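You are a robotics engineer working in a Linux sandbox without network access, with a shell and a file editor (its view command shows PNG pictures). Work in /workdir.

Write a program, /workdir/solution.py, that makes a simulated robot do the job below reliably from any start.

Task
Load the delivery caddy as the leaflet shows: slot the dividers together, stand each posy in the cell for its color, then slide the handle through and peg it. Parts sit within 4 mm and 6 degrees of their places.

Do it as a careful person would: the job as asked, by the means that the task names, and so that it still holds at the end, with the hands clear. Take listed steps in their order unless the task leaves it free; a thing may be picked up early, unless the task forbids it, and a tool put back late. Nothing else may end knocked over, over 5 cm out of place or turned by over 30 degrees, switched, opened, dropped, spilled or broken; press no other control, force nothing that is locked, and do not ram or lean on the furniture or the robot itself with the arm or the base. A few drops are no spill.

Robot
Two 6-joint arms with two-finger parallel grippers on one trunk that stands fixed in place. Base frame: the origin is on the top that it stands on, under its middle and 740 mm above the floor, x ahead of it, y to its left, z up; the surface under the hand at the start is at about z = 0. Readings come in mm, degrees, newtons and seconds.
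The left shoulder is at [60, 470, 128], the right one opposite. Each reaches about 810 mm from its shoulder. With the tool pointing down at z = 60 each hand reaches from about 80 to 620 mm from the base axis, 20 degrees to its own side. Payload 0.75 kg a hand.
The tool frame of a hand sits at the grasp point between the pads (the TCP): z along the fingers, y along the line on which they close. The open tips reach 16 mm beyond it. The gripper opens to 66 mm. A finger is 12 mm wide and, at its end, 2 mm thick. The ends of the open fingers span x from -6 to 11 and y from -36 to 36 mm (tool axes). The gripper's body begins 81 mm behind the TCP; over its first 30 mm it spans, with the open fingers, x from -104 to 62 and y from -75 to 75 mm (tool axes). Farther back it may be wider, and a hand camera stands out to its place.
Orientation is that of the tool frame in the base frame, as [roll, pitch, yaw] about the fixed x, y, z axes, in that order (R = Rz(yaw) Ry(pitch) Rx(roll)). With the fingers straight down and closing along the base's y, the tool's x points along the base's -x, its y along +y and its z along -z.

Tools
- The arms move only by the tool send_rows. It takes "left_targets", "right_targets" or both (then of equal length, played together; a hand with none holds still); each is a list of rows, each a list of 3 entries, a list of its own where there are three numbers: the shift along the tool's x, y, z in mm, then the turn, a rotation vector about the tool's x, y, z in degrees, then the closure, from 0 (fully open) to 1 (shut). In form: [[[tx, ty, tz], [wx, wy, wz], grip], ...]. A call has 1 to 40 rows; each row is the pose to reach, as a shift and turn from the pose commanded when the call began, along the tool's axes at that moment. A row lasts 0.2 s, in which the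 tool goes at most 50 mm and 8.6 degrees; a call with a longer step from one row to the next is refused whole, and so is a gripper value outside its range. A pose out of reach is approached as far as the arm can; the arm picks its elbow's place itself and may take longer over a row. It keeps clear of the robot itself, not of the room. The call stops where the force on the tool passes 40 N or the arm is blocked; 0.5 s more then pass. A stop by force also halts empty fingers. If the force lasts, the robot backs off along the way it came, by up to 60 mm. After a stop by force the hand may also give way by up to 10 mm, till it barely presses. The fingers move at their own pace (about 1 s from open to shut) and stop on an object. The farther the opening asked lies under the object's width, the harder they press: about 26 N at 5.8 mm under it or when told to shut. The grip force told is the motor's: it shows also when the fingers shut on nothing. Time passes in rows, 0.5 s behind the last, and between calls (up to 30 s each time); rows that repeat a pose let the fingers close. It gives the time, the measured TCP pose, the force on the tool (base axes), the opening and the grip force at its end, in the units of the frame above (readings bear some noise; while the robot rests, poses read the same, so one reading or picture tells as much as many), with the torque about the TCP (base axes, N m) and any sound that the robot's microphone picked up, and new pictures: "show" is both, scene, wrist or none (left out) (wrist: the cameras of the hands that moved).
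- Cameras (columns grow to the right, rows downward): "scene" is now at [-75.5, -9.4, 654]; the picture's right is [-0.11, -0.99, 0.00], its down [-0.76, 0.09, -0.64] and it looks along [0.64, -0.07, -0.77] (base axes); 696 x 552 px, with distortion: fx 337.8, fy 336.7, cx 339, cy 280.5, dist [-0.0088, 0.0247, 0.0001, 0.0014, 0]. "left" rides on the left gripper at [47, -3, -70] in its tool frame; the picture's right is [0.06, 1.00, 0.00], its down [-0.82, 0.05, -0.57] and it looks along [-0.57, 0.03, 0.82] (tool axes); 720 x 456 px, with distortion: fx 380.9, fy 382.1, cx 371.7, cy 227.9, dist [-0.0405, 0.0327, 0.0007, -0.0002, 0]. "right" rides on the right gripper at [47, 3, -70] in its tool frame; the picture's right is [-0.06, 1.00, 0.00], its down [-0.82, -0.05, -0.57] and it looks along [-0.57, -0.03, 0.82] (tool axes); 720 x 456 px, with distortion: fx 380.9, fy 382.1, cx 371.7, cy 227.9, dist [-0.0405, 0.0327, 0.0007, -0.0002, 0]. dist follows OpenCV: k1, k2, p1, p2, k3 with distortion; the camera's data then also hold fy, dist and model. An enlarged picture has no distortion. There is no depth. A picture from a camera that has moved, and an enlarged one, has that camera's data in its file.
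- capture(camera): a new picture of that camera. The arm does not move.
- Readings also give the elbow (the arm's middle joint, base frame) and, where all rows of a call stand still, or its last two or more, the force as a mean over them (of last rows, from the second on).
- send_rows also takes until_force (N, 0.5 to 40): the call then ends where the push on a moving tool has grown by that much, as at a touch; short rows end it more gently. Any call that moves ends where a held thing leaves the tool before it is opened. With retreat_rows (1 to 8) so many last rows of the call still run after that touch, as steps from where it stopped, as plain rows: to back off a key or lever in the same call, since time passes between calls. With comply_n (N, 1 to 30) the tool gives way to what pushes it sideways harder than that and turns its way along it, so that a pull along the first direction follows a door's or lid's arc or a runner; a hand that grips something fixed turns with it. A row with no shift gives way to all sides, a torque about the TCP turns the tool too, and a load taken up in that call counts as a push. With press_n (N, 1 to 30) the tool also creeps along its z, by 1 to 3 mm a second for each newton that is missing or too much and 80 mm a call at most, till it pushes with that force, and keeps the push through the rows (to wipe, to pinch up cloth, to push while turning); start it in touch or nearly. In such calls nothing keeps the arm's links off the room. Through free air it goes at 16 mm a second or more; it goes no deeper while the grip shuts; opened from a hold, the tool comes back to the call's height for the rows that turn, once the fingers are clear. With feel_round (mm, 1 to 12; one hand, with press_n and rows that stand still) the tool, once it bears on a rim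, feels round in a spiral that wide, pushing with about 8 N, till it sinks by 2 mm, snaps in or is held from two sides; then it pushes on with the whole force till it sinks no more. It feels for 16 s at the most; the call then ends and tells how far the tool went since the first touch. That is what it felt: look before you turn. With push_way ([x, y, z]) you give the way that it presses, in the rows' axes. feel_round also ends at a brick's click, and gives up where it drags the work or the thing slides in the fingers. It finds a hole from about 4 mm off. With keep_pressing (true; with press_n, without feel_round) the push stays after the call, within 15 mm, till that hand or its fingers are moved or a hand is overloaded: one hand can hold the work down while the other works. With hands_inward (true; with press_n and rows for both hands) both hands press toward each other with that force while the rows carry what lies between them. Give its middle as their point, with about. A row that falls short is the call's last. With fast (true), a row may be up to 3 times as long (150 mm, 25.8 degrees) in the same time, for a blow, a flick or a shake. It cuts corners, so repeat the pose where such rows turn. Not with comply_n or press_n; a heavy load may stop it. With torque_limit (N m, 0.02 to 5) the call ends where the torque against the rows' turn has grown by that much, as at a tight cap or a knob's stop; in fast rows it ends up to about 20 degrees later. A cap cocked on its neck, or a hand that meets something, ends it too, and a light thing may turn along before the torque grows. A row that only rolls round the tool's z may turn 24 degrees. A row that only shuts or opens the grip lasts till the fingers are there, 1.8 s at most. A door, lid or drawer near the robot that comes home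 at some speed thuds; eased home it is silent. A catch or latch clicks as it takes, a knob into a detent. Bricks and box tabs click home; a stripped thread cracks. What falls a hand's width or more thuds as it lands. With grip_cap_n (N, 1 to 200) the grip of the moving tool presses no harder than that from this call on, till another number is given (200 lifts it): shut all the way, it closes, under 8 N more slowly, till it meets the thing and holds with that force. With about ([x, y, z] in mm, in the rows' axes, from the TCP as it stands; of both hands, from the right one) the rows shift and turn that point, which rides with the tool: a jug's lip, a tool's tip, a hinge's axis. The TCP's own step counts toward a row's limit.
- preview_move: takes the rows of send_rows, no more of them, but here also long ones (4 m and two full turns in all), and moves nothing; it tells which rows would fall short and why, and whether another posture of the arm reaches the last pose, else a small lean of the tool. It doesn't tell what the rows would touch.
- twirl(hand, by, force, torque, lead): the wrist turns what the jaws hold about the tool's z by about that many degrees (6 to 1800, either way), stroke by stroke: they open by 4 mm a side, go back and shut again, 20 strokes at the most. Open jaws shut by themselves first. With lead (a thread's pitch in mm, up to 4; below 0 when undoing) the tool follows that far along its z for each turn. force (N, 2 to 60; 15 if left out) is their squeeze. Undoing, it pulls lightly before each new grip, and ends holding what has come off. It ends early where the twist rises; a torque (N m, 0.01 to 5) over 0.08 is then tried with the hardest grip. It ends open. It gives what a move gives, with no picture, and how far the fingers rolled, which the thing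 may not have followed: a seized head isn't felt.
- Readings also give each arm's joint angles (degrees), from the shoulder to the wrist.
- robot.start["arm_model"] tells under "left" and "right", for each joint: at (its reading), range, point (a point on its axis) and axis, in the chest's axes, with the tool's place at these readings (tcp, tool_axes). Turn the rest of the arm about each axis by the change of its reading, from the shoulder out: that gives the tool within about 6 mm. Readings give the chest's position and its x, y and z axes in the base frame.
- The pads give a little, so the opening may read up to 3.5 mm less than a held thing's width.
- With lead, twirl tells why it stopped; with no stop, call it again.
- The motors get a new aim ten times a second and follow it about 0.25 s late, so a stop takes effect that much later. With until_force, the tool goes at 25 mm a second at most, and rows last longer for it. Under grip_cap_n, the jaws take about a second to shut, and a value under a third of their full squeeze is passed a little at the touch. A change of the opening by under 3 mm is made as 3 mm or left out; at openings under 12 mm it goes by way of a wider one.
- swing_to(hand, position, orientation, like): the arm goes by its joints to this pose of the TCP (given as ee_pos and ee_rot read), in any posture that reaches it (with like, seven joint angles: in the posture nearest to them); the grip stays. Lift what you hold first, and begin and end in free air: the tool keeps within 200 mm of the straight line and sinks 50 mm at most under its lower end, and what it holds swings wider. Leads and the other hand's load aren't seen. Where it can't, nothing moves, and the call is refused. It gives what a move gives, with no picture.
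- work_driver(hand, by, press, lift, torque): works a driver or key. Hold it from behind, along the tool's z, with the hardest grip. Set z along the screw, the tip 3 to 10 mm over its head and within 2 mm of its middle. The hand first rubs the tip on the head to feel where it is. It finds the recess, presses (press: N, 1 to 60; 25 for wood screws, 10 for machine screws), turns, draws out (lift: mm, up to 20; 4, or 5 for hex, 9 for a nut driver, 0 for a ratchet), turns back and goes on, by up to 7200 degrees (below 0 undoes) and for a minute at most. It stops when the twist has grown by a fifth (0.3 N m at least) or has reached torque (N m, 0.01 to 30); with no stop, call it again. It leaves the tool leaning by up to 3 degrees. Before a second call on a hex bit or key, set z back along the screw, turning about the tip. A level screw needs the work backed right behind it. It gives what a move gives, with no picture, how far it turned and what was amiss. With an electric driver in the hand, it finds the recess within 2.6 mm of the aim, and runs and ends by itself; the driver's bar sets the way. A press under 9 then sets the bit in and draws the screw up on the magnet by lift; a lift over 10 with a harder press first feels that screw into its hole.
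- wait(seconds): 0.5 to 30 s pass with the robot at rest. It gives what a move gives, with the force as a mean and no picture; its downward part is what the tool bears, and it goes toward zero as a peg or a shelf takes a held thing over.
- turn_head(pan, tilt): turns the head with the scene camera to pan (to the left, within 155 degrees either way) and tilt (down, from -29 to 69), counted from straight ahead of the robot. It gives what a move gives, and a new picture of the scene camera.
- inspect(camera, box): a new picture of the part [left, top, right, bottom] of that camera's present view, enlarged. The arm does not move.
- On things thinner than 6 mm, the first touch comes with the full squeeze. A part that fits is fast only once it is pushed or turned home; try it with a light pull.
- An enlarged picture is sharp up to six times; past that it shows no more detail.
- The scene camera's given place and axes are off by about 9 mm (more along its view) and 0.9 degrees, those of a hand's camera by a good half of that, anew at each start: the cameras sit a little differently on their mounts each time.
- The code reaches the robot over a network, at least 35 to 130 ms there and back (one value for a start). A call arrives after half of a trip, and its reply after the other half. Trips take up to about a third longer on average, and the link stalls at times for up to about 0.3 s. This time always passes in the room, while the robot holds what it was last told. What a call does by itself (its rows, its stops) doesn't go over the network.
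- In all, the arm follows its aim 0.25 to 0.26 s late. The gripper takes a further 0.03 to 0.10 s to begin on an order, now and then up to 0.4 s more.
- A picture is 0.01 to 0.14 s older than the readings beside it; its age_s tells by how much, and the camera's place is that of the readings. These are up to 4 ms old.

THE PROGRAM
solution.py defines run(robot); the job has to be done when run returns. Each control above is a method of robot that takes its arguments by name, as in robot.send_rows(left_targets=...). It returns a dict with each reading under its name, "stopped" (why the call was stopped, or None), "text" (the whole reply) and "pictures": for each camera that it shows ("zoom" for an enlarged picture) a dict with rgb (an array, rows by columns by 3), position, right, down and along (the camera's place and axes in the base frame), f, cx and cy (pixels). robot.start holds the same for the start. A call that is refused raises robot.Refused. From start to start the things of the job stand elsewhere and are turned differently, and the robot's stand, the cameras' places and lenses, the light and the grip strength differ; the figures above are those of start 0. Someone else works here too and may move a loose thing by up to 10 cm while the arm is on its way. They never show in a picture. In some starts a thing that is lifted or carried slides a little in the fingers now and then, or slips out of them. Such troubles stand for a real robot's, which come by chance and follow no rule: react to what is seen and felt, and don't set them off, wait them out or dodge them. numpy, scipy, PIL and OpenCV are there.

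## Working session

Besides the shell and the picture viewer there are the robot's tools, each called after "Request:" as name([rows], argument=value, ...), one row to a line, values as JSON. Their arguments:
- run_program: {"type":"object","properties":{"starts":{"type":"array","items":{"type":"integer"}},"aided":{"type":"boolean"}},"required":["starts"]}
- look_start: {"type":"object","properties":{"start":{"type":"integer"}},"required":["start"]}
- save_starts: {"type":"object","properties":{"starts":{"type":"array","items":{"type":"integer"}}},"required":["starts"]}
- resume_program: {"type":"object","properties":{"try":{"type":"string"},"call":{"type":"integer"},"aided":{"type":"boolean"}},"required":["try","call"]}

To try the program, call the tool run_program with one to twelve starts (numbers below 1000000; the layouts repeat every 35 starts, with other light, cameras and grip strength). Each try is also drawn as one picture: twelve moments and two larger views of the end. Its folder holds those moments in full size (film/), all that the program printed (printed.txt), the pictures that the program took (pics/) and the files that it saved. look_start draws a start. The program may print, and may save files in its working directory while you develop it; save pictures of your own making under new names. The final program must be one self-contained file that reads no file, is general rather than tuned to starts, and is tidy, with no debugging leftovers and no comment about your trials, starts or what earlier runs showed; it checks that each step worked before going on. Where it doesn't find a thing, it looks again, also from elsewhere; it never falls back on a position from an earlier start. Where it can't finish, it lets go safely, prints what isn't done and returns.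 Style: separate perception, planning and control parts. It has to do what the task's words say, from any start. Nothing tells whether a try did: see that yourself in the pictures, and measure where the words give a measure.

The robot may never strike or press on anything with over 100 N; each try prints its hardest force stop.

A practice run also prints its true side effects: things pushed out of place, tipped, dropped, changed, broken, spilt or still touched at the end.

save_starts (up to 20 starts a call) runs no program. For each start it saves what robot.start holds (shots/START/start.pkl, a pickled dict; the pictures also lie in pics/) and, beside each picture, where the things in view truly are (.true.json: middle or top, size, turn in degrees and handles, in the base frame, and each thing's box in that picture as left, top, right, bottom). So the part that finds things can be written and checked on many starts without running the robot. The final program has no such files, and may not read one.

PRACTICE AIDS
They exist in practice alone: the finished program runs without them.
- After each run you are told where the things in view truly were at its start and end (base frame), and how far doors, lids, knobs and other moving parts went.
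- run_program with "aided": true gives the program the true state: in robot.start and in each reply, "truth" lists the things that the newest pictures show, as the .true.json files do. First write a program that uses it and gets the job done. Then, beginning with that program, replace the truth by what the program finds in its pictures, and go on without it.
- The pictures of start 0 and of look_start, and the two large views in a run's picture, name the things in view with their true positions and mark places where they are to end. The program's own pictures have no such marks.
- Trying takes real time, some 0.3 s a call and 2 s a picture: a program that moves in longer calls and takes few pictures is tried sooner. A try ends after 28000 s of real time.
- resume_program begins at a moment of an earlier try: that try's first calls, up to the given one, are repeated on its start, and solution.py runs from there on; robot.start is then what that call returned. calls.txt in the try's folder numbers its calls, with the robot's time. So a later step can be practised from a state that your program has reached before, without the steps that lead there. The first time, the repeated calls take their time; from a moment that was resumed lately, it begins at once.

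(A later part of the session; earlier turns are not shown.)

View /workdir/dev/m.png

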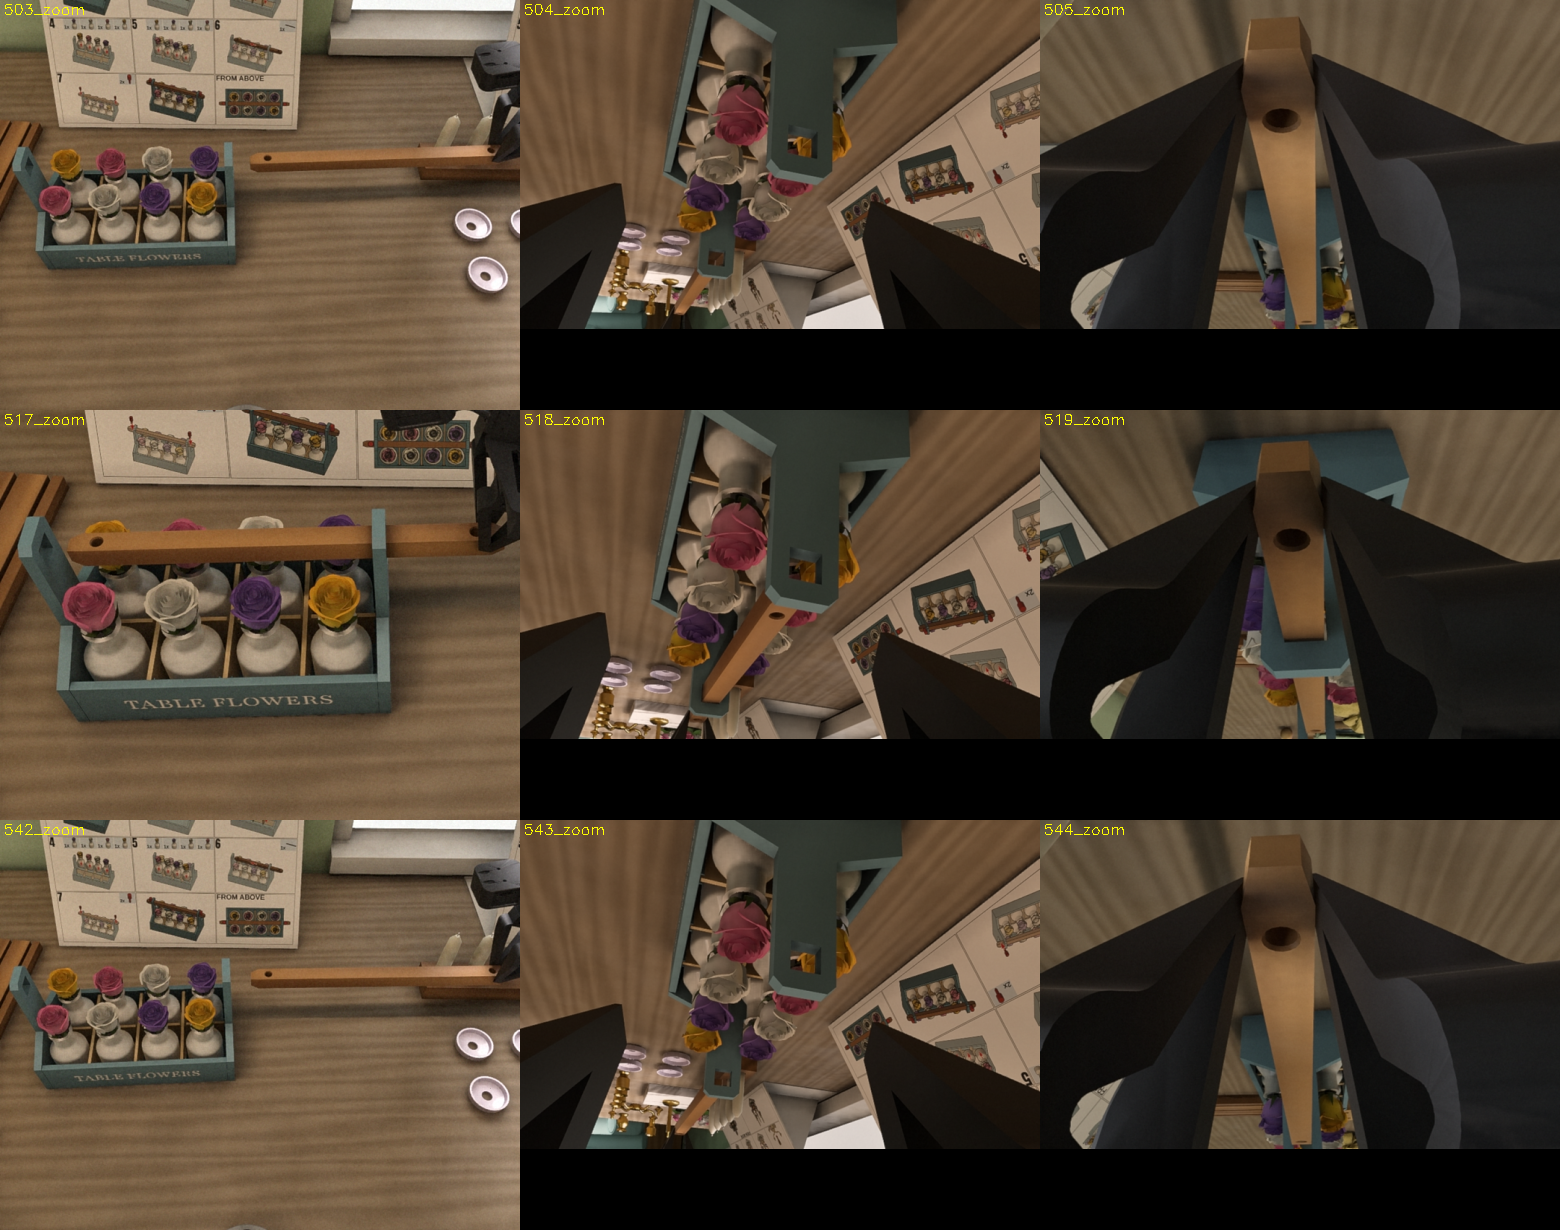

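```bash
cd /workdir/dev; wc -l src/*.py; cat src/i_job.py
```

```text
   204 src/a_geometry.py
   128 src/b_kit.py
   138 src/c_robot.py
   215 src/d_vision.py
    47 src/e_calib.py
    67 src/f_detect.py
   130 src/f_find.py
   199 src/f_scene.py
   405 src/g_plan.py
   249 src/h_control.py
   312 src/i_job.py
  2094 total


# ======================================================================================
# The job
# ======================================================================================
class Jammed(Setback):
    """A thing does not go on into its seat."""


class Job:
    """Works through the steps, checking each, and looks again when one goes wrong."""

    SETBACKS = 7                # borne in one step before giving up
    SIGHTINGS = 7               # of the caddy, to calibrate an arm

    def __init__(self, robot):
        self.rig = Rig(robot)
        self.arms = list(self.rig.arms.values())
        self.scene = Scene(self.rig)
        self.planner = Planner(self.rig, self.scene)
        self.placed = {}        # the thing of each step that is done, by the step's name
        self.block_shifted = False

    # Getting about and looking round

    def travel(self, arm, goal):
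        if norm(arm.q - goal) < 2 and norm(arm.pose[:3, 3] - arm.model.tool(goal)[:3, 3]) < 6:
            return
        if not arm.in_step:
            arm.resynchronise()
        arm.travel(self.planner.route(arm, goal))

    def stand_by(self, arm, busy=()):
        """Takes the arm to its own side, from where its camera watches the caddy."""
        self.travel(arm, self.planner.lookout(arm, busy))

    def park(self):
        for arm in sorted(self.arms, key=lambda a: -a.model.side * a.pose[1, 3]):
            above = arm.model.joints(np.array([shift(z * Z) @ arm.pose for z in (120, 80, 40)]))
            for q in above[np.isfinite(strain(above)) & (arm.pose[2, 3] < 170)][:1]:
                self.travel(arm, q)
            self.travel(arm, arm.model.joints(arm.model.parked))

    def first_look(self):
        self.park()
        for pan, tilt in ((0, 56), (0, 48), (20, 56), (-20, 56)):
            self.rig.aim_head(pan, tilt)
            with suppress(Astray):
                return self.scene.survey()
        raise Astray("the caddy is not in sight")

    def look_for(self, wanted):
        """Looks at the whole table, then from near by with the hands' cameras, till the test is met."""
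        self.park()
        self.scene.survey()
        if wanted():
            return
        for arm, q in self.planner.searching_postures():
            other = self.rig.other(arm)
            self.travel(other, other.model.joints(other.model.parked))
            self.travel(arm, q)
            self.scene.seek([Search(self.rig.look(arm.hand))])
            if wanted():
                return
        raise Astray("a part is nowhere to be seen")

    def calibrate(self, arm):
        """Looks at the caddy from the postures that tell most about the arm's errors."""
        calibration, caddy = Calibration(arm.model), self.scene.caddy
        postures = self.planner.viewpoints(arm, caddy.position + 50 * Z, (240, 400))
        for _ in range(min(2 * self.SIGHTINGS, len(postures))):
            doubts = calibration.doubt(postures)
            best = np.argmax(np.log1p((doubts / calibration.MODEL_NOISE) ** 2).sum(1) - norm(postures - arm.q, axis=1) / 400)
            self.travel(arm, postures[best])
            arm.rest()
            view = self.rig.look(arm.hand)
            spread = np.clip(1.5 * doubts[best], (2, 2, 2, 0.6, 0.6, 0.6), (14, 14, 14, 3.5, 3.5, 3.5))
            fit = camera_from_caddy(view, caddy, spread, self.scene.others(caddy))
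            if fit.good(0.7, 250):
                calibration.add(view, fit)
            if len(calibration.sightings) == self.SIGHTINGS:
                break
            postures = np.delete(postures, best, axis=0)
        self.stand_by(arm)
        if self.scene.check_caddy() > 1.5:
            raise Astray("the caddy has been moved")
        if len(calibration.sightings) < self.SIGHTINGS or np.median(norm(calibration.misfits(), axis=1)) > 4:
            raise Astray(f"the {arm.hand} hand's camera does not find the caddy")

    # Handling a thing

    def grasp(self, thing, arm, grip, width):
        arm.open_on_the_way(open_for(width))
        arm.standoff = standoff(thing, grip)
        self.travel(arm, arm.model.joints(thing.pose @ grip @ shift(-arm.standoff * Z)))
        self.scene.check_before_grasp(arm, thing)
        self.scene.glance()
        arm.glide(thing.pose @ grip @ shift((22 - arm.standoff) * Z))
        try:
            arm.settle(thing.pose @ grip, 1.2, [(PAD_X, 0, 9)], tries=5)
            arm.set_opening(0, grip_cap_n=GRIPS[thing.kind].force)
            if not max(1.2, width - 4.5) < arm.opening < width + 6:
                self.scene.forget(thing)
                raise Astray(f"the fingers missed the {thing}")
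        except Setback:
            self.release(arm)
            raise
        hold = inv(arm.pose) @ thing.pose
        arm.held, arm.hold = thing, shift(-apply(hold @ grip, (PAD_X, 0, 9))[1] * Y) @ hold

    def pick(self, thing, arm, grip, width):
        self.grasp(thing, arm, grip, width)
        thing.taken_from, thing.carrier = thing.pose, None
        arm.glide(self.planner.lift(thing) @ arm.pose)

    def release(self, arm):
        arm.held = None
        arm.set_opening(max(open_for(arm.opening + 1) * (arm.closure == 1), arm.opening))
        arm.glide(arm.pose @ shift(-arm.standoff * Z))

    def lay(self, arm, pose):
        self.travel(arm, arm.model.joints(shift(35 * Z) @ pose @ inv(arm.hold)))
        self.scene.check_in_hand(arm)
        arm.glide(shift(8 * Z) @ pose @ inv(arm.hold))
        arm.glide(shift(-0.5 * Z) @ pose @ inv(arm.hold), step=4, learn=False)
        self.release(arm)

    def hand_over(self, arm, pose, pick):
        self.travel(arm, arm.model.joints(pose @ inv(arm.hold)))
        self.scene.check_in_hand(arm)
        self.grasp(arm.held, *pick)
        self.release(arm)

    def aim(self, arm, stage):
        return self.scene.caddy.pose @ stage.pose @ inv(arm.hold)

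    def advance(self, arm, stage, way):
        """Takes the held thing to a stage of its way in, and makes sure that it has got there."""
        def lag():
            return (self.aim(arm, stage) - arm.pose)[:3, 3] @ way

        caddy_before = self.scene.caddy.position
        arm.glide(self.aim(arm, stage), step=8, learn=bool(stage.tolerance))
        for radius in (2.0, 3.5):
            if lag() > 4.5:
                arm.wiggle(self.aim(arm, stage), way, radius)
        if stage.look and lag() <= 4.5:
            self.scene.check_in_hand(arm)
            if norm(self.scene.caddy.position - caddy_before) > 9 or lag() > 8:
                raise Jammed(f"the {arm.held} pushes against the caddy")
            if not stage.tolerance:
                arm.glide(self.aim(arm, stage), learn=False)
        elif lag() > 4.5:
            raise Jammed(f"the {arm.held} does not go in")
        if stage.tolerance:
            arm.settle(self.aim(arm, stage), stage.tolerance, apply(arm.hold, arm.held.shape.corners), tries=7)

    def insert(self, step, arm, stages):
        thing, planned = arm.held, self.aim(arm, stages[0])
        self.travel(arm, arm.model.joints(planned))
        self.scene.check_in_hand(arm)
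        if norm(twist_of(inv(planned) @ self.aim(arm, stages[0]))) > 8:
            return      # it has slid in the fingers, so the way in is planned anew
        arm.glide(self.aim(arm, stages[0]))
        way = self.scene.caddy.pose[:3, :3] @ unit((stages[-1].pose - stages[0].pose)[:3, 3])
        passed = []
        try:
            for stage in stages[1:]:
                passed.append(arm.pose)
                self.advance(arm, stage, way)
        except Setback:
            if arm.held:
                for pose in passed[::-1]:
                    arm.glide(pose, learn=False)
                raise
            # It has slipped out on its way in: the bar stays where it is, the others drop into their seats.
            thing.pose = (arm.pose if step is HANDLE else self.aim(arm, stages[-1])) @ arm.hold
        self.release(arm)
        thing.carrier, thing.seat, self.placed[step.name] = self.scene.caddy, stages[-1].pose, thing
        self.review([other for other in STEPS if other is step or (step.kind == "peg" and other is HANDLE)])

    # The steps

    def review(self, steps):
        """Measures the things of these steps; a step whose thing is out of place is undone."""
        steps = [step for step in steps if step.name in self.placed]
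        views = self.scene.caddy_views([self.placed[step.name] for step in steps])
        amiss = [step.name for step in steps if not self.scene.check_seat(views, self.placed[step.name], step)]
        self.placed = {name: thing for name, thing in self.placed.items() if name not in amiss}
        if amiss:
            raise Setback(f"{amiss[0]} is not in its place")

    def make_move(self, step, things, directly=True):
        """Makes the best next move that brings one of the things nearer to the step's seat."""
        ways = ways_in(step, self.scene.threaded_bar())
        plans = [(*self.planner.next_move(thing, ways, directly), thing) for thing in things]
        _, move, thing = min(plans, key=lambda plan: plan[0])
        if move is None:
            self.put_back()
            raise Setback(f"no way was found to bring the {thing} to its place")
        self.carry_out(step, thing, move)

    def carry_out(self, step, thing, move):
        self.stand_by(self.rig.other(move.arm), self.planner.busy_parts(thing, move))
        if isinstance(move, Pick):
            self.pick(thing, *move)
        elif isinstance(move, Lay):
            self.lay(*move)
        elif isinstance(move, HandOver):
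            self.hand_over(*move)
        else:
            self.insert(step, *move)

    def spare(self, step, how_many=1):
        """The things that could serve for the step, looked for if need be."""
        def enough():
            return self.scene.caddy.pose is not None and len(self.scene.spare(step)) >= how_many

        if not enough():
            self.look_for(enough)
        return self.scene.spare(step)

    def make_room(self):
        """Shifts the peg block, once at most, if it keeps the fingers from a peg."""
        block = self.scene.peg_block
        for peg in self.scene.spare(STEPS[-1]):
            if block.pose is not None and not self.block_shifted and not self.rig.held():
                for move in self.planner.room_for(peg, block):
                    self.block_shifted = isinstance(move, Lay)
                    self.carry_out(None, block, move)

    def free_pegs(self):
        """Lays aside pegs that the handle's ends would put out of the hands' reach."""
        pegs = self.spare(STEPS[-1], sum(step.kind == "peg" for step in self.undone()))
        ends = apply(self.scene.caddy.pose, [BAR_HALF * X, -BAR_HALF * X])
        for peg in sorted(pegs, key=lambda peg: peg not in self.rig.held()):
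            if not self.rig.held() and norm(ends - peg.position, axis=1).min() < 100:
                self.make_move(STEPS[-1], [peg], directly=False)
            if peg in self.rig.held():
                self.make_move(STEPS[-1], [peg], directly=False)

    def place(self, step):
        if self.scene.peg_block in self.rig.held():
            self.put_back()
        if step.kind in ("bar", "peg"):
            self.make_room()
        if step is HANDLE:
            self.free_pegs()
        for _ in range(10):
            self.make_move(step, self.rig.held() or self.spare(step))
            if step.name in self.placed:
                return
        raise Setback(f"{step.name} gets no nearer to its place")

    def put_back(self):
        for arm in self.arms:
            if arm.held is self.scene.bar and self.scene.threaded_bar() is not None:
                self.release(arm)
            elif arm.held:
                self.lay(arm, self.planner.resting_place(arm))

    def recover(self, thoroughly):
        """Frees a hand that has lost its thing, and brings the picture of the scene up to date."""
        for arm in self.arms:
            if arm.closure == 1 and not arm.held:
                self.release(arm)
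        self.scene.update([self.rig.look(hand) for hand in HANDS] + [self.rig.panorama()])
        if thoroughly or self.scene.lost():
            self.look_for(lambda: self.scene.caddy.pose is not None)

    def persist(self, action, *arguments):
        """Tries the action till it works, looking round after each setback."""
        for attempt in range(self.SETBACKS):
            try:
                if attempt:
                    self.recover(thoroughly=attempt % 2 == 0)
                return action(*arguments)
            except Setback as setback:
                print(f"Setback: {setback}.")
        raise Setback("too many setbacks")

    def undone(self):
        return [step for step in STEPS if step.name not in self.placed]

    def next_step(self):
        """Does the first step that is not done, and after the last of a kind checks all of that kind."""
        for step in self.undone()[:1]:
            self.place(step)
            if step.kind in ("posy", "peg") and all(other.kind != step.kind for other in self.undone()):
                for arm in self.arms:
                    self.stand_by(arm)
                self.review([other for other in STEPS if other.kind == step.kind])

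    def work(self):
        self.first_look()
        for arm in self.arms:
            self.persist(self.calibrate, arm)
        for _ in range(2 * len(STEPS)):
            self.persist(self.next_step)


def run(robot):
    job = Job(robot)
    try:
        job.work()
    except Setback as setback:
        print(f"Giving up: {setback}.")
        with suppress(Setback):
            job.put_back()
    with suppress(Setback):
        job.park()
    print("Not done: " + ", ".join(step.name for step in job.undone()) if job.undone() else "The caddy is loaded.")
```

```bash
cd /workdir/dev; cat src/g_plan.py
```

```text
# ======================================================================================
# Planning: how each part can be held and how it goes in
# ======================================================================================
Grips = namedtuple("Grips", "poses widths prices symmetries force lift")
Stage = namedtuple("Stage", "pose look tolerance")
Offers = namedtuple("Offers", "prices postures")    # of holding a thing, for each symmetry and grip
Pick = namedtuple("Pick", "arm grip width")
Insert = namedtuple("Insert", "arm stages")
Lay = namedtuple("Lay", "arm pose")
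HandOver = namedtuple("HandOver", "arm pose pick")


def grip(point, lean, overhang, roll=0.0):
    """The tool's pose in a thing's frame, the fingertips reaching past the point by the overhang."""
    return shift(point) @ turn(X * roll) @ pointing(0, lean) @ shift(-PAD_X, 0, overhang - 16)


def grips_from(entries, symmetries, force, lift):
    """From (pose, width, price) entries; lift is how far the thing is first raised straight up."""
    return Grips(*(np.array(column) for column in zip(*entries)), symmetries, force, lift)


def divider_grips(places):
    upright = [(grip((x, 0, 34), lean, 8), 4, abs(x) / 100 + (lean / 60) ** 2)
               for x in places for lean in range(-30, 61, 15)]
    flat = [(grip((x, 0, 22), lean, 0.5, roll), DIVIDER_HEIGHT, 3 + abs(x) / 100 + abs(lean) / 20)
            for x in places for lean in (0, 20) for roll in (90, -90)]
    return grips_from(upright + flat, rotations(2, [0, 180]), 200, 50)


GRIPS = {
    "long divider": divider_grips((-84, -42, -21, 21, 42, 84)),
    "short divider": divider_grips((-36, -24, 24, 36)),
    "posy": grips_from([(grip((0, 0, 69.5), lean, 8), 28, price) for lean, price in
                        ((0, 1.0), (45, 0), (55, 0), (65, 0.1), (80, 0.3))], rotations(2, range(0, 360, 10)), 20, 50),
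    "bar": grips_from([(grip((x, 0, 0), lean, 5), 18, (lean / 60) ** 2) for x in (153, -153) for lean in range(-30, 46, 15)],
                      np.array([turn(180 * axis) for axis in (0 * X, X, Y, Z)]), 200, 35),
    "peg": grips_from([(grip((0, 0, 11), side * lean, 4), 16, 0.2 * (side < 0)) for lean in range(50, 131, 10) for side in (1, -1)]
                      + [(grip((0, 0, -3), 0, 4, roll), SHANK + 20, 4) for roll in (90, -90)], rotations(2, range(0, 360, 10)), 20, 22),
    "peg block": grips_from([(turn(Z * yaw) @ grip((x, 0, 27), lean, 5), 34, 0) for yaw in (0, 180)
                             for x in (-30, 0, 30) for lean in range(-30, 61, 15)], rotations(2, [0]), 20, 35),
}


def standoff(thing, grips):
    """How far behind each grip the open hand is clear of the thing, and stops to look."""
    return np.where((thing.kind == "posy") & (grips[..., 2, 2] < -0.9), 80.0, 55.0)


def ways_in(step, bar):
    """The alternative ways to a step's seat: stages of the thing's pose in the caddy's frame. At
    some the cameras look; at those with a tolerance it hangs free and is brought that close.
    The bar's pose in that frame is given once it is threaded."""
    def stage(*offset, look=False, tolerance=None, spin=(0, 0, 0)):
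        return Stage(step.seat @ shift(offset) @ turn(spin), look, tolerance)

    if step.kind == "long divider":     # lowered askew past the posts, then swung in above the ribs
        return [[stage(0, 0, 72, spin=Z * skew), stage(0, 0, 52, spin=Z * skew * 0.7, tolerance=1.2),
                 stage(0, 0, 51, look=True, tolerance=1.4), stage(0, 0, 35), stage(0, 0, 22, look=True), stage(0, 0, -0.5)]
                for skew in (20, -20)]
    if step.kind == "short divider":    # one corner dips in and feels for its wall, then the other follows
        return [[stage(3 * s, 0, 66, spin=dip), stage(3 * s, 0, 57, spin=dip, tolerance=1.2), stage(2.5 * s, 0, 49, spin=dip),
                 stage(0.3 * s, 0, 47.5, spin=dip, tolerance=1.1), stage(-2 * s, 0, 44, spin=dip),
                 stage(-2 * s, 0, 35, spin=dip / 5), stage(0, 0, 30, look=True), stage(0, 0, 14), stage(0, 0, -0.5)]
                for s, dip in ((1, -5 * Y), (-1, 5 * Y))]
    if step.kind == "posy":
        return [[stage(0, 0, 72), stage(0, 0, 52, tolerance=1.5), stage(0, 0, 36),
                 stage(0, 0, 3.5, look=True, tolerance=1.2), stage(0, 0, -1)]]
    if step.kind == "bar":
        ways = [[stage(s * 326, 0, 0), stage(s * 309, 0, 0, tolerance=1.6), stage(s * 292, 0, 0),
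                 stage(s * 280, 0, 0, look=True), stage(s * 200, 0, 0), stage(s * 130, 0, 0), stage(s * 60, 0, 0, look=True),
                 stage(s * 47, 0, 0, tolerance=1.8), stage(s * 30, 0, 0), stage(s * 18, 0, 0, look=True),
                 stage(0, 0, 0, tolerance=1.5)] for s in (1, -1)]
        if bar is None:
            return ways
        return [[stage(bar[0, 3], 0, 0)] + [ahead for ahead in ways[int(bar[0, 3] < 0)] if abs(ahead.pose[0, 3]) <= abs(bar[0, 3])]]
    side, bar = np.sign(step.seat[0, 3]), HANDLE.seat if bar is None else bar
    x, y, z = bar[:3, 3] + PEG_HOLE * side * np.sign(bar[0, 0]) * bar[:3, 0] + 9 * Z - step.seat[:3, 3]
    return [[stage(x + side * 6, y, z + 46), stage(x, y, z + 31, tolerance=1.1), stage(x, y, z + 15, look=True),
             stage(0, y, z)]]


# ======================================================================================
# Planning: postures, clearance, routes and the next move
# ======================================================================================
def strain(q):
    """How awkward postures are: 0 for easy ones, infinite where the arm must not go."""
    least, low = np.array([[-70, -70, 27, -160, 12, -165], [-40, -25, 50, -100, 30, -135]])
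    high, most = np.array([[110, 55, 138, 100, 100, 135], [140, 66, 162, 160, 117, 165]])
    beyond = np.maximum((low - q) / (low - least), (q - high) / (most - high)).clip(0, None)
    return np.where((beyond <= 1).all(-1), 2 * (beyond ** 2).sum(-1), np.inf)


def hand_balls(opening):
    """Centres, for each opening given, and radii of the balls that stand for a hand."""
    balls = np.vstack([FINGERS[1].balls, FINGERS[-1].balls, HAND_BODY.balls])
    sides = np.repeat([0.5, -0.5, 0], [len(FINGERS[1].balls)] * 2 + [len(HAND_BODY.balls)])
    return balls[:, :3] + np.multiply.outer(opening, np.outer(sides, Y)), balls[:, 3]


def clearance(centres, radii, obstacles, enough=25.0):
    """The least gap between each set of balls and the obstacles, counted up to what is enough."""
    radii = np.broadcast_to(radii, centres.shape[:-1])
    gaps, reach = np.full(radii.shape, enough), radii[..., None] + enough
    low, high = (centres - reach).reshape(-1, 3).min(0), (centres + reach).reshape(-1, 3).max(0)
    for thing in obstacles:
        shape = thing.shape
        box = apply(thing.pose, cuboid(*np.c_[shape.low, shape.high].ravel()))
        if (box.max(0) > low).all() and (box.min(0) < high).all():
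            local = (centres - thing.position) @ thing.pose[:3, :3]
            near = ((local > shape.low - reach) & (local < shape.high + reach)).all(-1)
            gaps[near] = np.minimum(gaps[near], shape.distance(local[near]) - radii[near])
    return gaps.min(-1)


class Planner:
    """Chooses arms, grips and routes in the scene as it was last seen."""

    DETOUR = 3.0                # the price of setting a thing down or handing it over on the way
    SLIP = 0.12                 # how far a carried thing may swing in the fingers, in radians
    ROOM = np.array([18.0, 20.0, 140.0])    # kept in transit from things, from clutter and from the table

    def __init__(self, rig, scene):
        self.rig, self.scene, self.random = rig, scene, np.random.default_rng(0)

    def obstacles(self, but=None):
        return self.rig.fixtures() + [thing for thing in self.scene.things if thing is not but]

    def gaps(self, arm, q, opening, obstacles, load=None):
        """Gaps of the arm at these joints to the obstacles, to unknown clutter and to the table."""
        upper, fore, tool = (arm.model.base @ link for link in arm.model.chain(q + arm.model.errors[:6]))
        centres, radii = hand_balls(opening)
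        own = clearance(apply(arm.model.chain(q)[2], centres), radii, [Thing("no go", np.eye(4), shape=NO_GO)])
        if load:
            carried = apply(arm.hold, load.shape.balls[:, :3])
            swollen = load.shape.balls[:, 3] + self.SLIP * norm(carried, axis=1)
            upper_arm = Thing("upper arm", np.eye(4), shape=UPPER_ARM_BODY)
            own = np.minimum(own, clearance(apply(inv(upper) @ tool, carried), swollen, [upper_arm]))
            centres, radii = np.vstack([centres, carried]), np.r_[radii, swollen]
        centres = np.concatenate([apply(tool, centres), apply(fore, FOREARM_BODY.balls[:, :3])], axis=-2)
        radii = np.r_[radii, FOREARM_BODY.balls[:, 3]]
        return np.stack([np.minimum(clearance(centres, radii, obstacles), own),
                         (self.scene.clutter.distance(centres) - radii).min(-1), (centres[..., 2] - radii).min(-1)], -1)

    def offers(self, arm, thing, poses, grips, widths):
        """What it costs to take the thing through the poses, the open hand coming or going at the last."""
        carried = np.array(poses) @ (GRIPS[thing.kind].symmetries[:, None] @ grips)[:, :, None]
        backed = carried[:, :, -1:] @ np.array([[shift(-f * far * Z) for f in (0.33, 0.66, 1)] for far in standoff(thing, grips)])
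        paths = np.concatenate([carried, backed], axis=2)
        q, slant = arm.model.joints(paths), np.abs(paths[..., -1, 2, 1])
        prices = (strain(q) + sum(4 * np.exp(-(norm(q - stop, axis=-1) / 25) ** 2) for stop in arm.stops)).max(-1) + 8 * slant
        fit = np.isfinite(prices) & (np.ptp(q, axis=-2).max(-1) < 100) & ((paths @ [0, 0, -100, 1])[..., 2].min(-1) > 50)
        fit &= slant < 0.6 + paths[..., -1, 2, 3] / 800
        prices[~fit] = np.inf
        if fit.any():
            opening = np.broadcast_to(open_for(widths), fit.shape)[fit][:, None]
            things, clutter, table = self.gaps(arm, q[fit], opening, self.obstacles(but=thing)).min(1).T
            crowding = 4 * np.exp(-things.clip(-3, None) / 3) + (10 - clutter).clip(0, None) / 8
            prices[fit] += np.where((things > -2) & (table > -1), crowding + 6 * (things < 0.5), np.inf)
        return Offers(prices, np.nan_to_num(q[:, :, 0]))

    def lift(self, thing):
        """The shift by which the thing is first raised; a threaded bar stays in its posts."""
        return shift((0 if thing is self.scene.bar and self.scene.threaded_bar() is not None else GRIPS[thing.kind].lift) * Z)

    def rest_offers(self, arm, thing, pose, grips, widths):
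        return self.offers(arm, thing, [self.lift(thing) @ pose, pose], grips, widths)

    def way_offers(self, arm, thing, ways, grips, widths):
        """The offers of all the ways, one after the other."""
        offers = [self.offers(arm, thing, [self.scene.caddy.pose @ stage.pose for stage in way[:-1:2] + way[-1:]], grips, widths)
                  for way in ways]
        return Offers(*(np.vstack(column) for column in zip(*offers)))

    def free_spots(self, thing):
        """Poses in which the thing can rest on bare table between the arms, well spread."""
        rest = LOOKS[thing.kind].rests[0]
        yaws = [0] if thing.kind == "posy" else range(0, 360, 45)
        places = np.array(list(itertools.product(range(100, 480, 15), range(-240, 241, 15))))
        poses = np.array([[flat_pose(x, y, yaw) @ rest for yaw in yaws] for x, y in places])
        centres, radii = apply(poses, thing.shape.balls[:, :3]), thing.shape.balls[:, 3]
        room = np.minimum(clearance(centres, radii, self.obstacles(but=thing), 40.0),
                          (self.scene.clutter.distance(centres) - radii).min(-1))
        merit, chosen = room.max(1) - 0.1 * np.abs(places[:, 1]) - 0.05 * np.abs(places[:, 0] - 180), []
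        for i in np.argsort(-merit):
            if len(chosen) < (10 if thing.kind == "posy" else 4) and all(norm(places[i] - places[j]) > 70 for j in chosen):
                chosen.append(i)
        return poses[chosen][room[chosen] > 12]

    def resting_place(self, arm):
        """Where the arm can set down what it holds: in its old place, or else on bare table."""
        thing = arm.held
        for spot in [thing.taken_from, *self.free_spots(thing)]:
            prices = self.rest_offers(arm, thing, spot, inv(arm.hold)[None], np.array([arm.opening])).prices
            if np.isfinite(prices).any():
                return spot @ GRIPS[thing.kind].symmetries[prices.argmin()]
        return thing.taken_from

    def next_move(self, thing, ways, directly=True):
        """The price of bringing the thing to the end of one of the ways, and the first move of that."""
        grips, arms = GRIPS[thing.kind], list(self.rig.arms.values())
        holder = next((arm for arm in arms if arm.held is thing), None)
        if holder:
            poses, widths = inv(holder.hold)[None], np.array([holder.opening])
            starts = {holder: Offers(np.zeros((1, 1)), holder.q[None, None])}
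        else:
            poses, widths = grips.poses, grips.widths
            starts = self.pickups(thing, thing.pose, arms)
        options = [(np.inf, None, None)]
        for arm, start in starts.items() if directly else ():
            price, (s, e, g) = cheapest_carry(start, self.way_offers(arm, thing, ways, poses, widths))
            way, symmetry = ways[e // len(grips.symmetries)], grips.symmetries[e % len(grips.symmetries)]
            options.append((price, (s, g), Insert(arm, [stage._replace(pose=stage.pose @ symmetry) for stage in way])))
        if starts and min(option[0] for option in options) > min(s.prices.min() for s in starts.values()) + self.DETOUR:
            ends = {arm: self.way_offers(arm, thing, ways, grips.poses, grips.widths) for arm in arms}
            detours = self.hand_overs if "divider" in thing.kind else self.stopovers
            if any(np.isfinite(end.prices).any() for end in ends.values()):
                options += detours(thing, starts, poses, widths, ends)
        price, index, move = min(options, key=lambda option: option[0])
        if move and not holder:
            move = Pick(move.arm, grips.symmetries[index[0]] @ poses[index[1]], widths[index[1]])
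        return price, move

    def pickups(self, thing, pose, arms):
        """The offers of those arms that can take the thing from a resting pose."""
        grips = GRIPS[thing.kind]
        offers = {arm: self.rest_offers(arm, thing, pose, grips.poses, grips.widths) for arm in arms}
        return {arm: Offers(o.prices + grips.prices, o.postures) for arm, o in offers.items() if np.isfinite(o.prices).any()}

    def busy_parts(self, thing, move):
        """The arm's parts and the thing, at each of the poses between which the move takes place."""
        model, hold = move.arm.model, inv(move.grip) if isinstance(move, Pick) else move.arm.hold
        if isinstance(move, Insert):
            poses = [self.scene.caddy.pose @ move.stages[i].pose for i in (0, -1)]
        else:
            poses = [shift(z * Z) @ (thing if isinstance(move, Pick) else move).pose for z in (0, 60)]
        return [part for pose in poses for part in
                [Thing(thing.kind, pose)] + model.parts(model.joints(pose @ inv(hold)), FULL_OPENING) if np.isfinite(part.pose).all()]

    def stopovers(self, thing, starts, poses, widths, ends):
        """Options of setting the thing down where it can be taken anew."""
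        able = [arm for arm, end in ends.items() if np.isfinite(end.prices).any()]
        for spot in self.free_spots(thing):
            onward = min([20.0] + [cheapest_carry(again, ends[arm])[0] for arm, again in self.pickups(thing, spot, able).items()])
            for arm, start in starts.items():
                price, (s, e, g) = cheapest_carry(start, self.rest_offers(arm, thing, spot, poses, widths))
                yield price + onward + self.DETOUR, (s, g), Lay(arm, spot @ GRIPS[thing.kind].symmetries[e])

    def hand_overs(self, thing, starts, poses, widths, ends):
        """Options of passing the thing to the other hand, high above the table."""
        grips = GRIPS[thing.kind]
        # A hand that will have to give the thing back should leave as much of it free as it can.
        giving_back = 40 - np.abs(grips.poses @ [0, 0, -100, 1])[:, 0] / 6
        for (giver, start), yaw, roll in itertools.product(starts.items(), range(0, 180, 30), (0, 60, -60)):
            taker, station = self.rig.other(giver), flat_pose(240, 0, yaw, 260) @ turn(X * roll)
            given = self.offers(giver, thing, [station], poses, widths).prices + start.prices.min(0)
            taken = (self.offers(taker, thing, [station], grips.poses, grips.widths).prices
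                     + np.minimum(ends[taker].prices.min(0), giving_back) + grips.prices)
            totals = given[:, :, None, None] + taken
            for index in np.argsort(totals, axis=None)[:min(150, np.isfinite(totals).sum())]:
                s, g, t, h = np.unravel_index(index, totals.shape)
                first, second = grips.symmetries[s] @ poses[g], grips.symmetries[t] @ grips.poses[h]
                centres, radii = hand_balls(open_for(grips.widths[h]))
                if clearance(apply(second, centres), radii, hand_parts(first, open_for(widths[g]))) > 12:
                    pick = Pick(taker, inv(grips.symmetries[s]) @ second, grips.widths[h])
                    yield (totals[s, g, t, h] + self.DETOUR, (start.prices[:, g].argmin(), g),
                           HandOver(giver, station @ grips.symmetries[s], pick))
                    break

    def pick_price(self, thing):
        return min([np.inf] + [offers.prices.min() for offers in self.pickups(thing, thing.pose, self.rig.arms.values()).values()])

    def room_for(self, peg, block):
        """The moves, if any are needed, that shift the peg block a little so that the peg can be taken."""
        grips, home, balls = GRIPS[block.kind], block.pose, block.shape.balls
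        options = [(self.pick_price(peg), ())]
        starts = self.pickups(block, home, self.rig.arms.values()) if options[0][0] > 2 * self.DETOUR else {}
        for (arm, start), offset, spin in itertools.product(starts.items(), circle(42, 0, 24), (-18, 0, 18)):
            spot = shift(offset) @ home @ turn(Z * spin)
            if clearance(apply(spot, balls[:, :3]), balls[:, 3], self.obstacles(but=block)) > 4:
                price, (_, _, g) = cheapest_carry(start, self.rest_offers(arm, block, spot, grips.poses, grips.widths))
                block.pose = spot
                options.append((price + self.pick_price(peg) + self.DETOUR, (Pick(arm, grips.poses[g], grips.widths[g]), Lay(arm, spot))))
                block.pose = home
        return min(options, key=lambda option: option[0])[1]

    def viewpoints(self, arm, target, distances, yaws=(-180, 180), leans=(-20, 45), spins=(-150, 150)):
        """Postures, well clear of everything, in which the hand's camera sees the target past the fingers."""
        sight = unit([-0.33, 0, 0.94])
        yaw, lean, spin, distance = np.random.default_rng(0).uniform(*zip(yaws, leans, spins, distances), (1000, 4)).T
        poses = pointing(yaw, lean) @ np.array([turn(sight * angle) for angle in spin])
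        poses[:, :3, 3] = target - np.einsum("nij,nj->ni", poses[:, :3, :3], arm.model.camera[:3, 3] + np.outer(distance, sight))
        q = arm.model.joints(poses)
        q = q[strain(q) < 0.5]
        return q[(self.gaps(arm, q, FULL_OPENING, self.obstacles()) >= (25, 30, 200)).all(1)] if len(q) else q

    def lookout(self, arm, busy):
        """A posture on the arm's own side from which its camera sees the caddy, well away from
        the other arm and the busy parts."""
        target, busy = self.scene.caddy.position.round(-1) + 80 * Z, [*busy, *self.rig.other(arm).parts()]
        q = self.viewpoints(arm, target, (430, 540), np.sort(np.multiply((-45, -100), arm.model.side)), (15, 42), (0, 0))
        centres, radii = hand_balls(FULL_OPENING)
        aside = (arm.model.tool(q)[:, :3, 3] - target) * (1, arm.model.side, 1)
        q = q[np.argsort(strain(q) + norm(aside - (-150, 310, 220), axis=1) / 100)]
        return next((joints for joints in q if clearance(apply(arm.model.tool(joints), centres), radii, busy, 99.0) > 80),
                    arm.model.joints(arm.model.parked))

    def searching_postures(self):
        """Arms and postures that show the table from near by, first where the scene camera can't see it."""
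        places = lattice(range(60, 661, 20), range(-480, 621, 20), [8])
        places = places[self.scene.clutter.distance(places + 120 * Z) > 0]
        places = places[clearance(places[:, None], 0.0, self.obstacles()) > 5]
        interest = np.where(self.rig.lens("scene").shows(places, self.obstacles()), 1.0, 8.0)
        nearby = norm(places[:, None] - places, axis=2) < 150
        for _ in range(10):
            middle = np.argmax(nearby @ interest)
            options = []
            for arm in self.rig.arms.values():
                for q in self.viewpoints(arm, places[middle], (320, 430))[:12]:
                    lens = self.rig.lens(arm.hand, q)
                    options.append((lens.shows(places, self.obstacles()) & (norm(places - lens.eye, axis=1) < 480), arm, q))
            interest[nearby[middle]] *= 0.6
            if options:
                shown, arm, q = max(options, key=lambda option: interest @ option[0])
                interest[shown] *= 0.05
                yield arm, q

    def leg(self, arm, a, b):
        """Joint readings from a to b, a thing in the hand staying as high and as upright as at the ends."""
        fractions = np.linspace(0, 1, int(np.abs((b - a) * [1, 1, 1, 0.5, 0.5, 0.5]).max() / 1.2) + 3)
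        q = a + np.outer(fractions, b - a)
        if arm.held and arm.held.kind != "peg":
            poses = arm.model.tool(q)
            poses[:, 2, 3] = np.linspace(poses[0, 2, 3], poses[-1, 2, 3], len(q))
            up = (poses @ arm.hold)[:, :3, 2]
            wanted = unit(up[0] + np.outer(fractions, up[-1] - up[0]))
            swing = unit(np.cross(up, wanted)) * np.arccos((up * wanted).sum(1).clip(-1, 1))[:, None]
            poses[:, :3, :3] = Rotation.from_rotvec(swing).as_matrix() @ poses[:, :3, :3]
            q = arm.model.joints(poses)
        return q

    def route(self, arm, goal):
        """Legs from where the arm is to the goal's joint readings, by a lazily checked roadmap."""
        ends = np.array([arm.q, goal])
        if np.isnan(ends).any():
            raise Setback(f"a pose is out of the {arm.hand} arm's reach")
        obstacles = self.obstacles(but=arm.held) + self.rig.other(arm).parts()
        opening = max(arm.opening, FULL_OPENING * (1 - arm.closure))
        end_gaps, end_places = self.gaps(arm, ends, opening, obstacles, arm.held), arm.model.tool(ends)[:, :3, 3]
        steepest = max(120, ends[:, 4].max() + 1)

        def clear(q, care):
            if np.isnan(q).any() or np.abs(np.diff(q, axis=0)).max() > 12 or not 8 < q[:, 4].min() <= q[:, 4].max() < steepest:
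                return False
            away = norm(arm.model.tool(q)[:, None, :3, 3] - end_places, axis=2)[..., None]
            needed = np.minimum((end_gaps - 2 + away * [0.08, 0.1, 0.6] * care).min(1), self.ROOM * care)
            return all((self.gaps(arm, q[::n], opening, obstacles, arm.held) >= needed[::n]).all() for n in (7, 1))

        along = arm.model.tool(np.nan_to_num(self.leg(arm, *ends)))
        anchors = along[np.linspace(0, len(along) - 1, 5).astype(int)]
        anchors[:, :3, 3] = 0
        anchors = list(zip(np.linspace(*end_places, 5), anchors))
        sway = (0, 0, 30) if arm.held and arm.held.kind == "posy" else (18, 18, 25)
        for care, scattered, stride in ((1.0, 8, 1000), (1.0, 30, 60), (0.7, 50, 30), (0.4, 80, 20)):
            lifts = [shift(place + z * Z) @ pose for place, pose in anchors for z in (40, 80, 130, 190)]
            lifts += [shift(place) @ pose @ shift(-70 * Z) for place, pose in anchors]
            lifts += [shift(place + self.random.uniform((-150, -120, 20), (80, 120, 270))) @ turn(self.random.normal(0, sway)) @ pose
                      for place, pose in anchors * scattered]
            nodes = arm.model.joints(np.array(lifts))
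            nodes = nodes[np.isfinite(strain(nodes))]
            nodes = np.vstack([ends] + [q for q in nodes if clear(np.array([q, q]), care)])
            lengths = norm((nodes[:, None] - nodes) * [1, 1, 1, 0.5, 0.5, 0.4], axis=2)
            lengths, legs = 12 + lengths + lengths ** 2 / stride, {}
            for _ in range(100 + 5 * scattered):
                reached, before = dijkstra(lengths, indices=0, return_predecessors=True)
                if np.isinf(reached[1]):
                    break
                hops, node = [], 1
                while node:
                    hops, node = [(before[node], node)] + hops, before[node]
                for i, j in [hop for hop in hops if hop not in legs]:
                    legs[i, j] = self.leg(arm, nodes[i], nodes[j])
                    if not clear(legs[i, j], care):
                        lengths[i, j] = lengths[j, i] = np.inf
                        break
                else:
                    return [legs[hop] for hop in hops]
        raise Setback(f"there is no clear route for the {arm.hand} arm")


def open_for(width):
    """The opening with which the fingers come to a grip of that width, and leave it."""
    return np.interp(width, (4, 16, 18, 28, 46), (21, 29, 35, 51, 62))


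def cheapest_carry(start, end):
    """The least price of carrying a thing from one set of offers to another, much turning being
    dear; and the index of its start, of its end and of its grip."""
    def windings(q):
        return np.stack([q[..., 5] + 0.8 * q[..., 3] - q[..., 0], 0.8 * q[..., 3]], -1) / 160

    prices = start.prices[:, None] + end.prices + ((windings(start.postures)[:, None] - windings(end.postures)) ** 2).sum(-1)
    return prices.min(), np.unravel_index(prices.argmin(), prices.shape)
```

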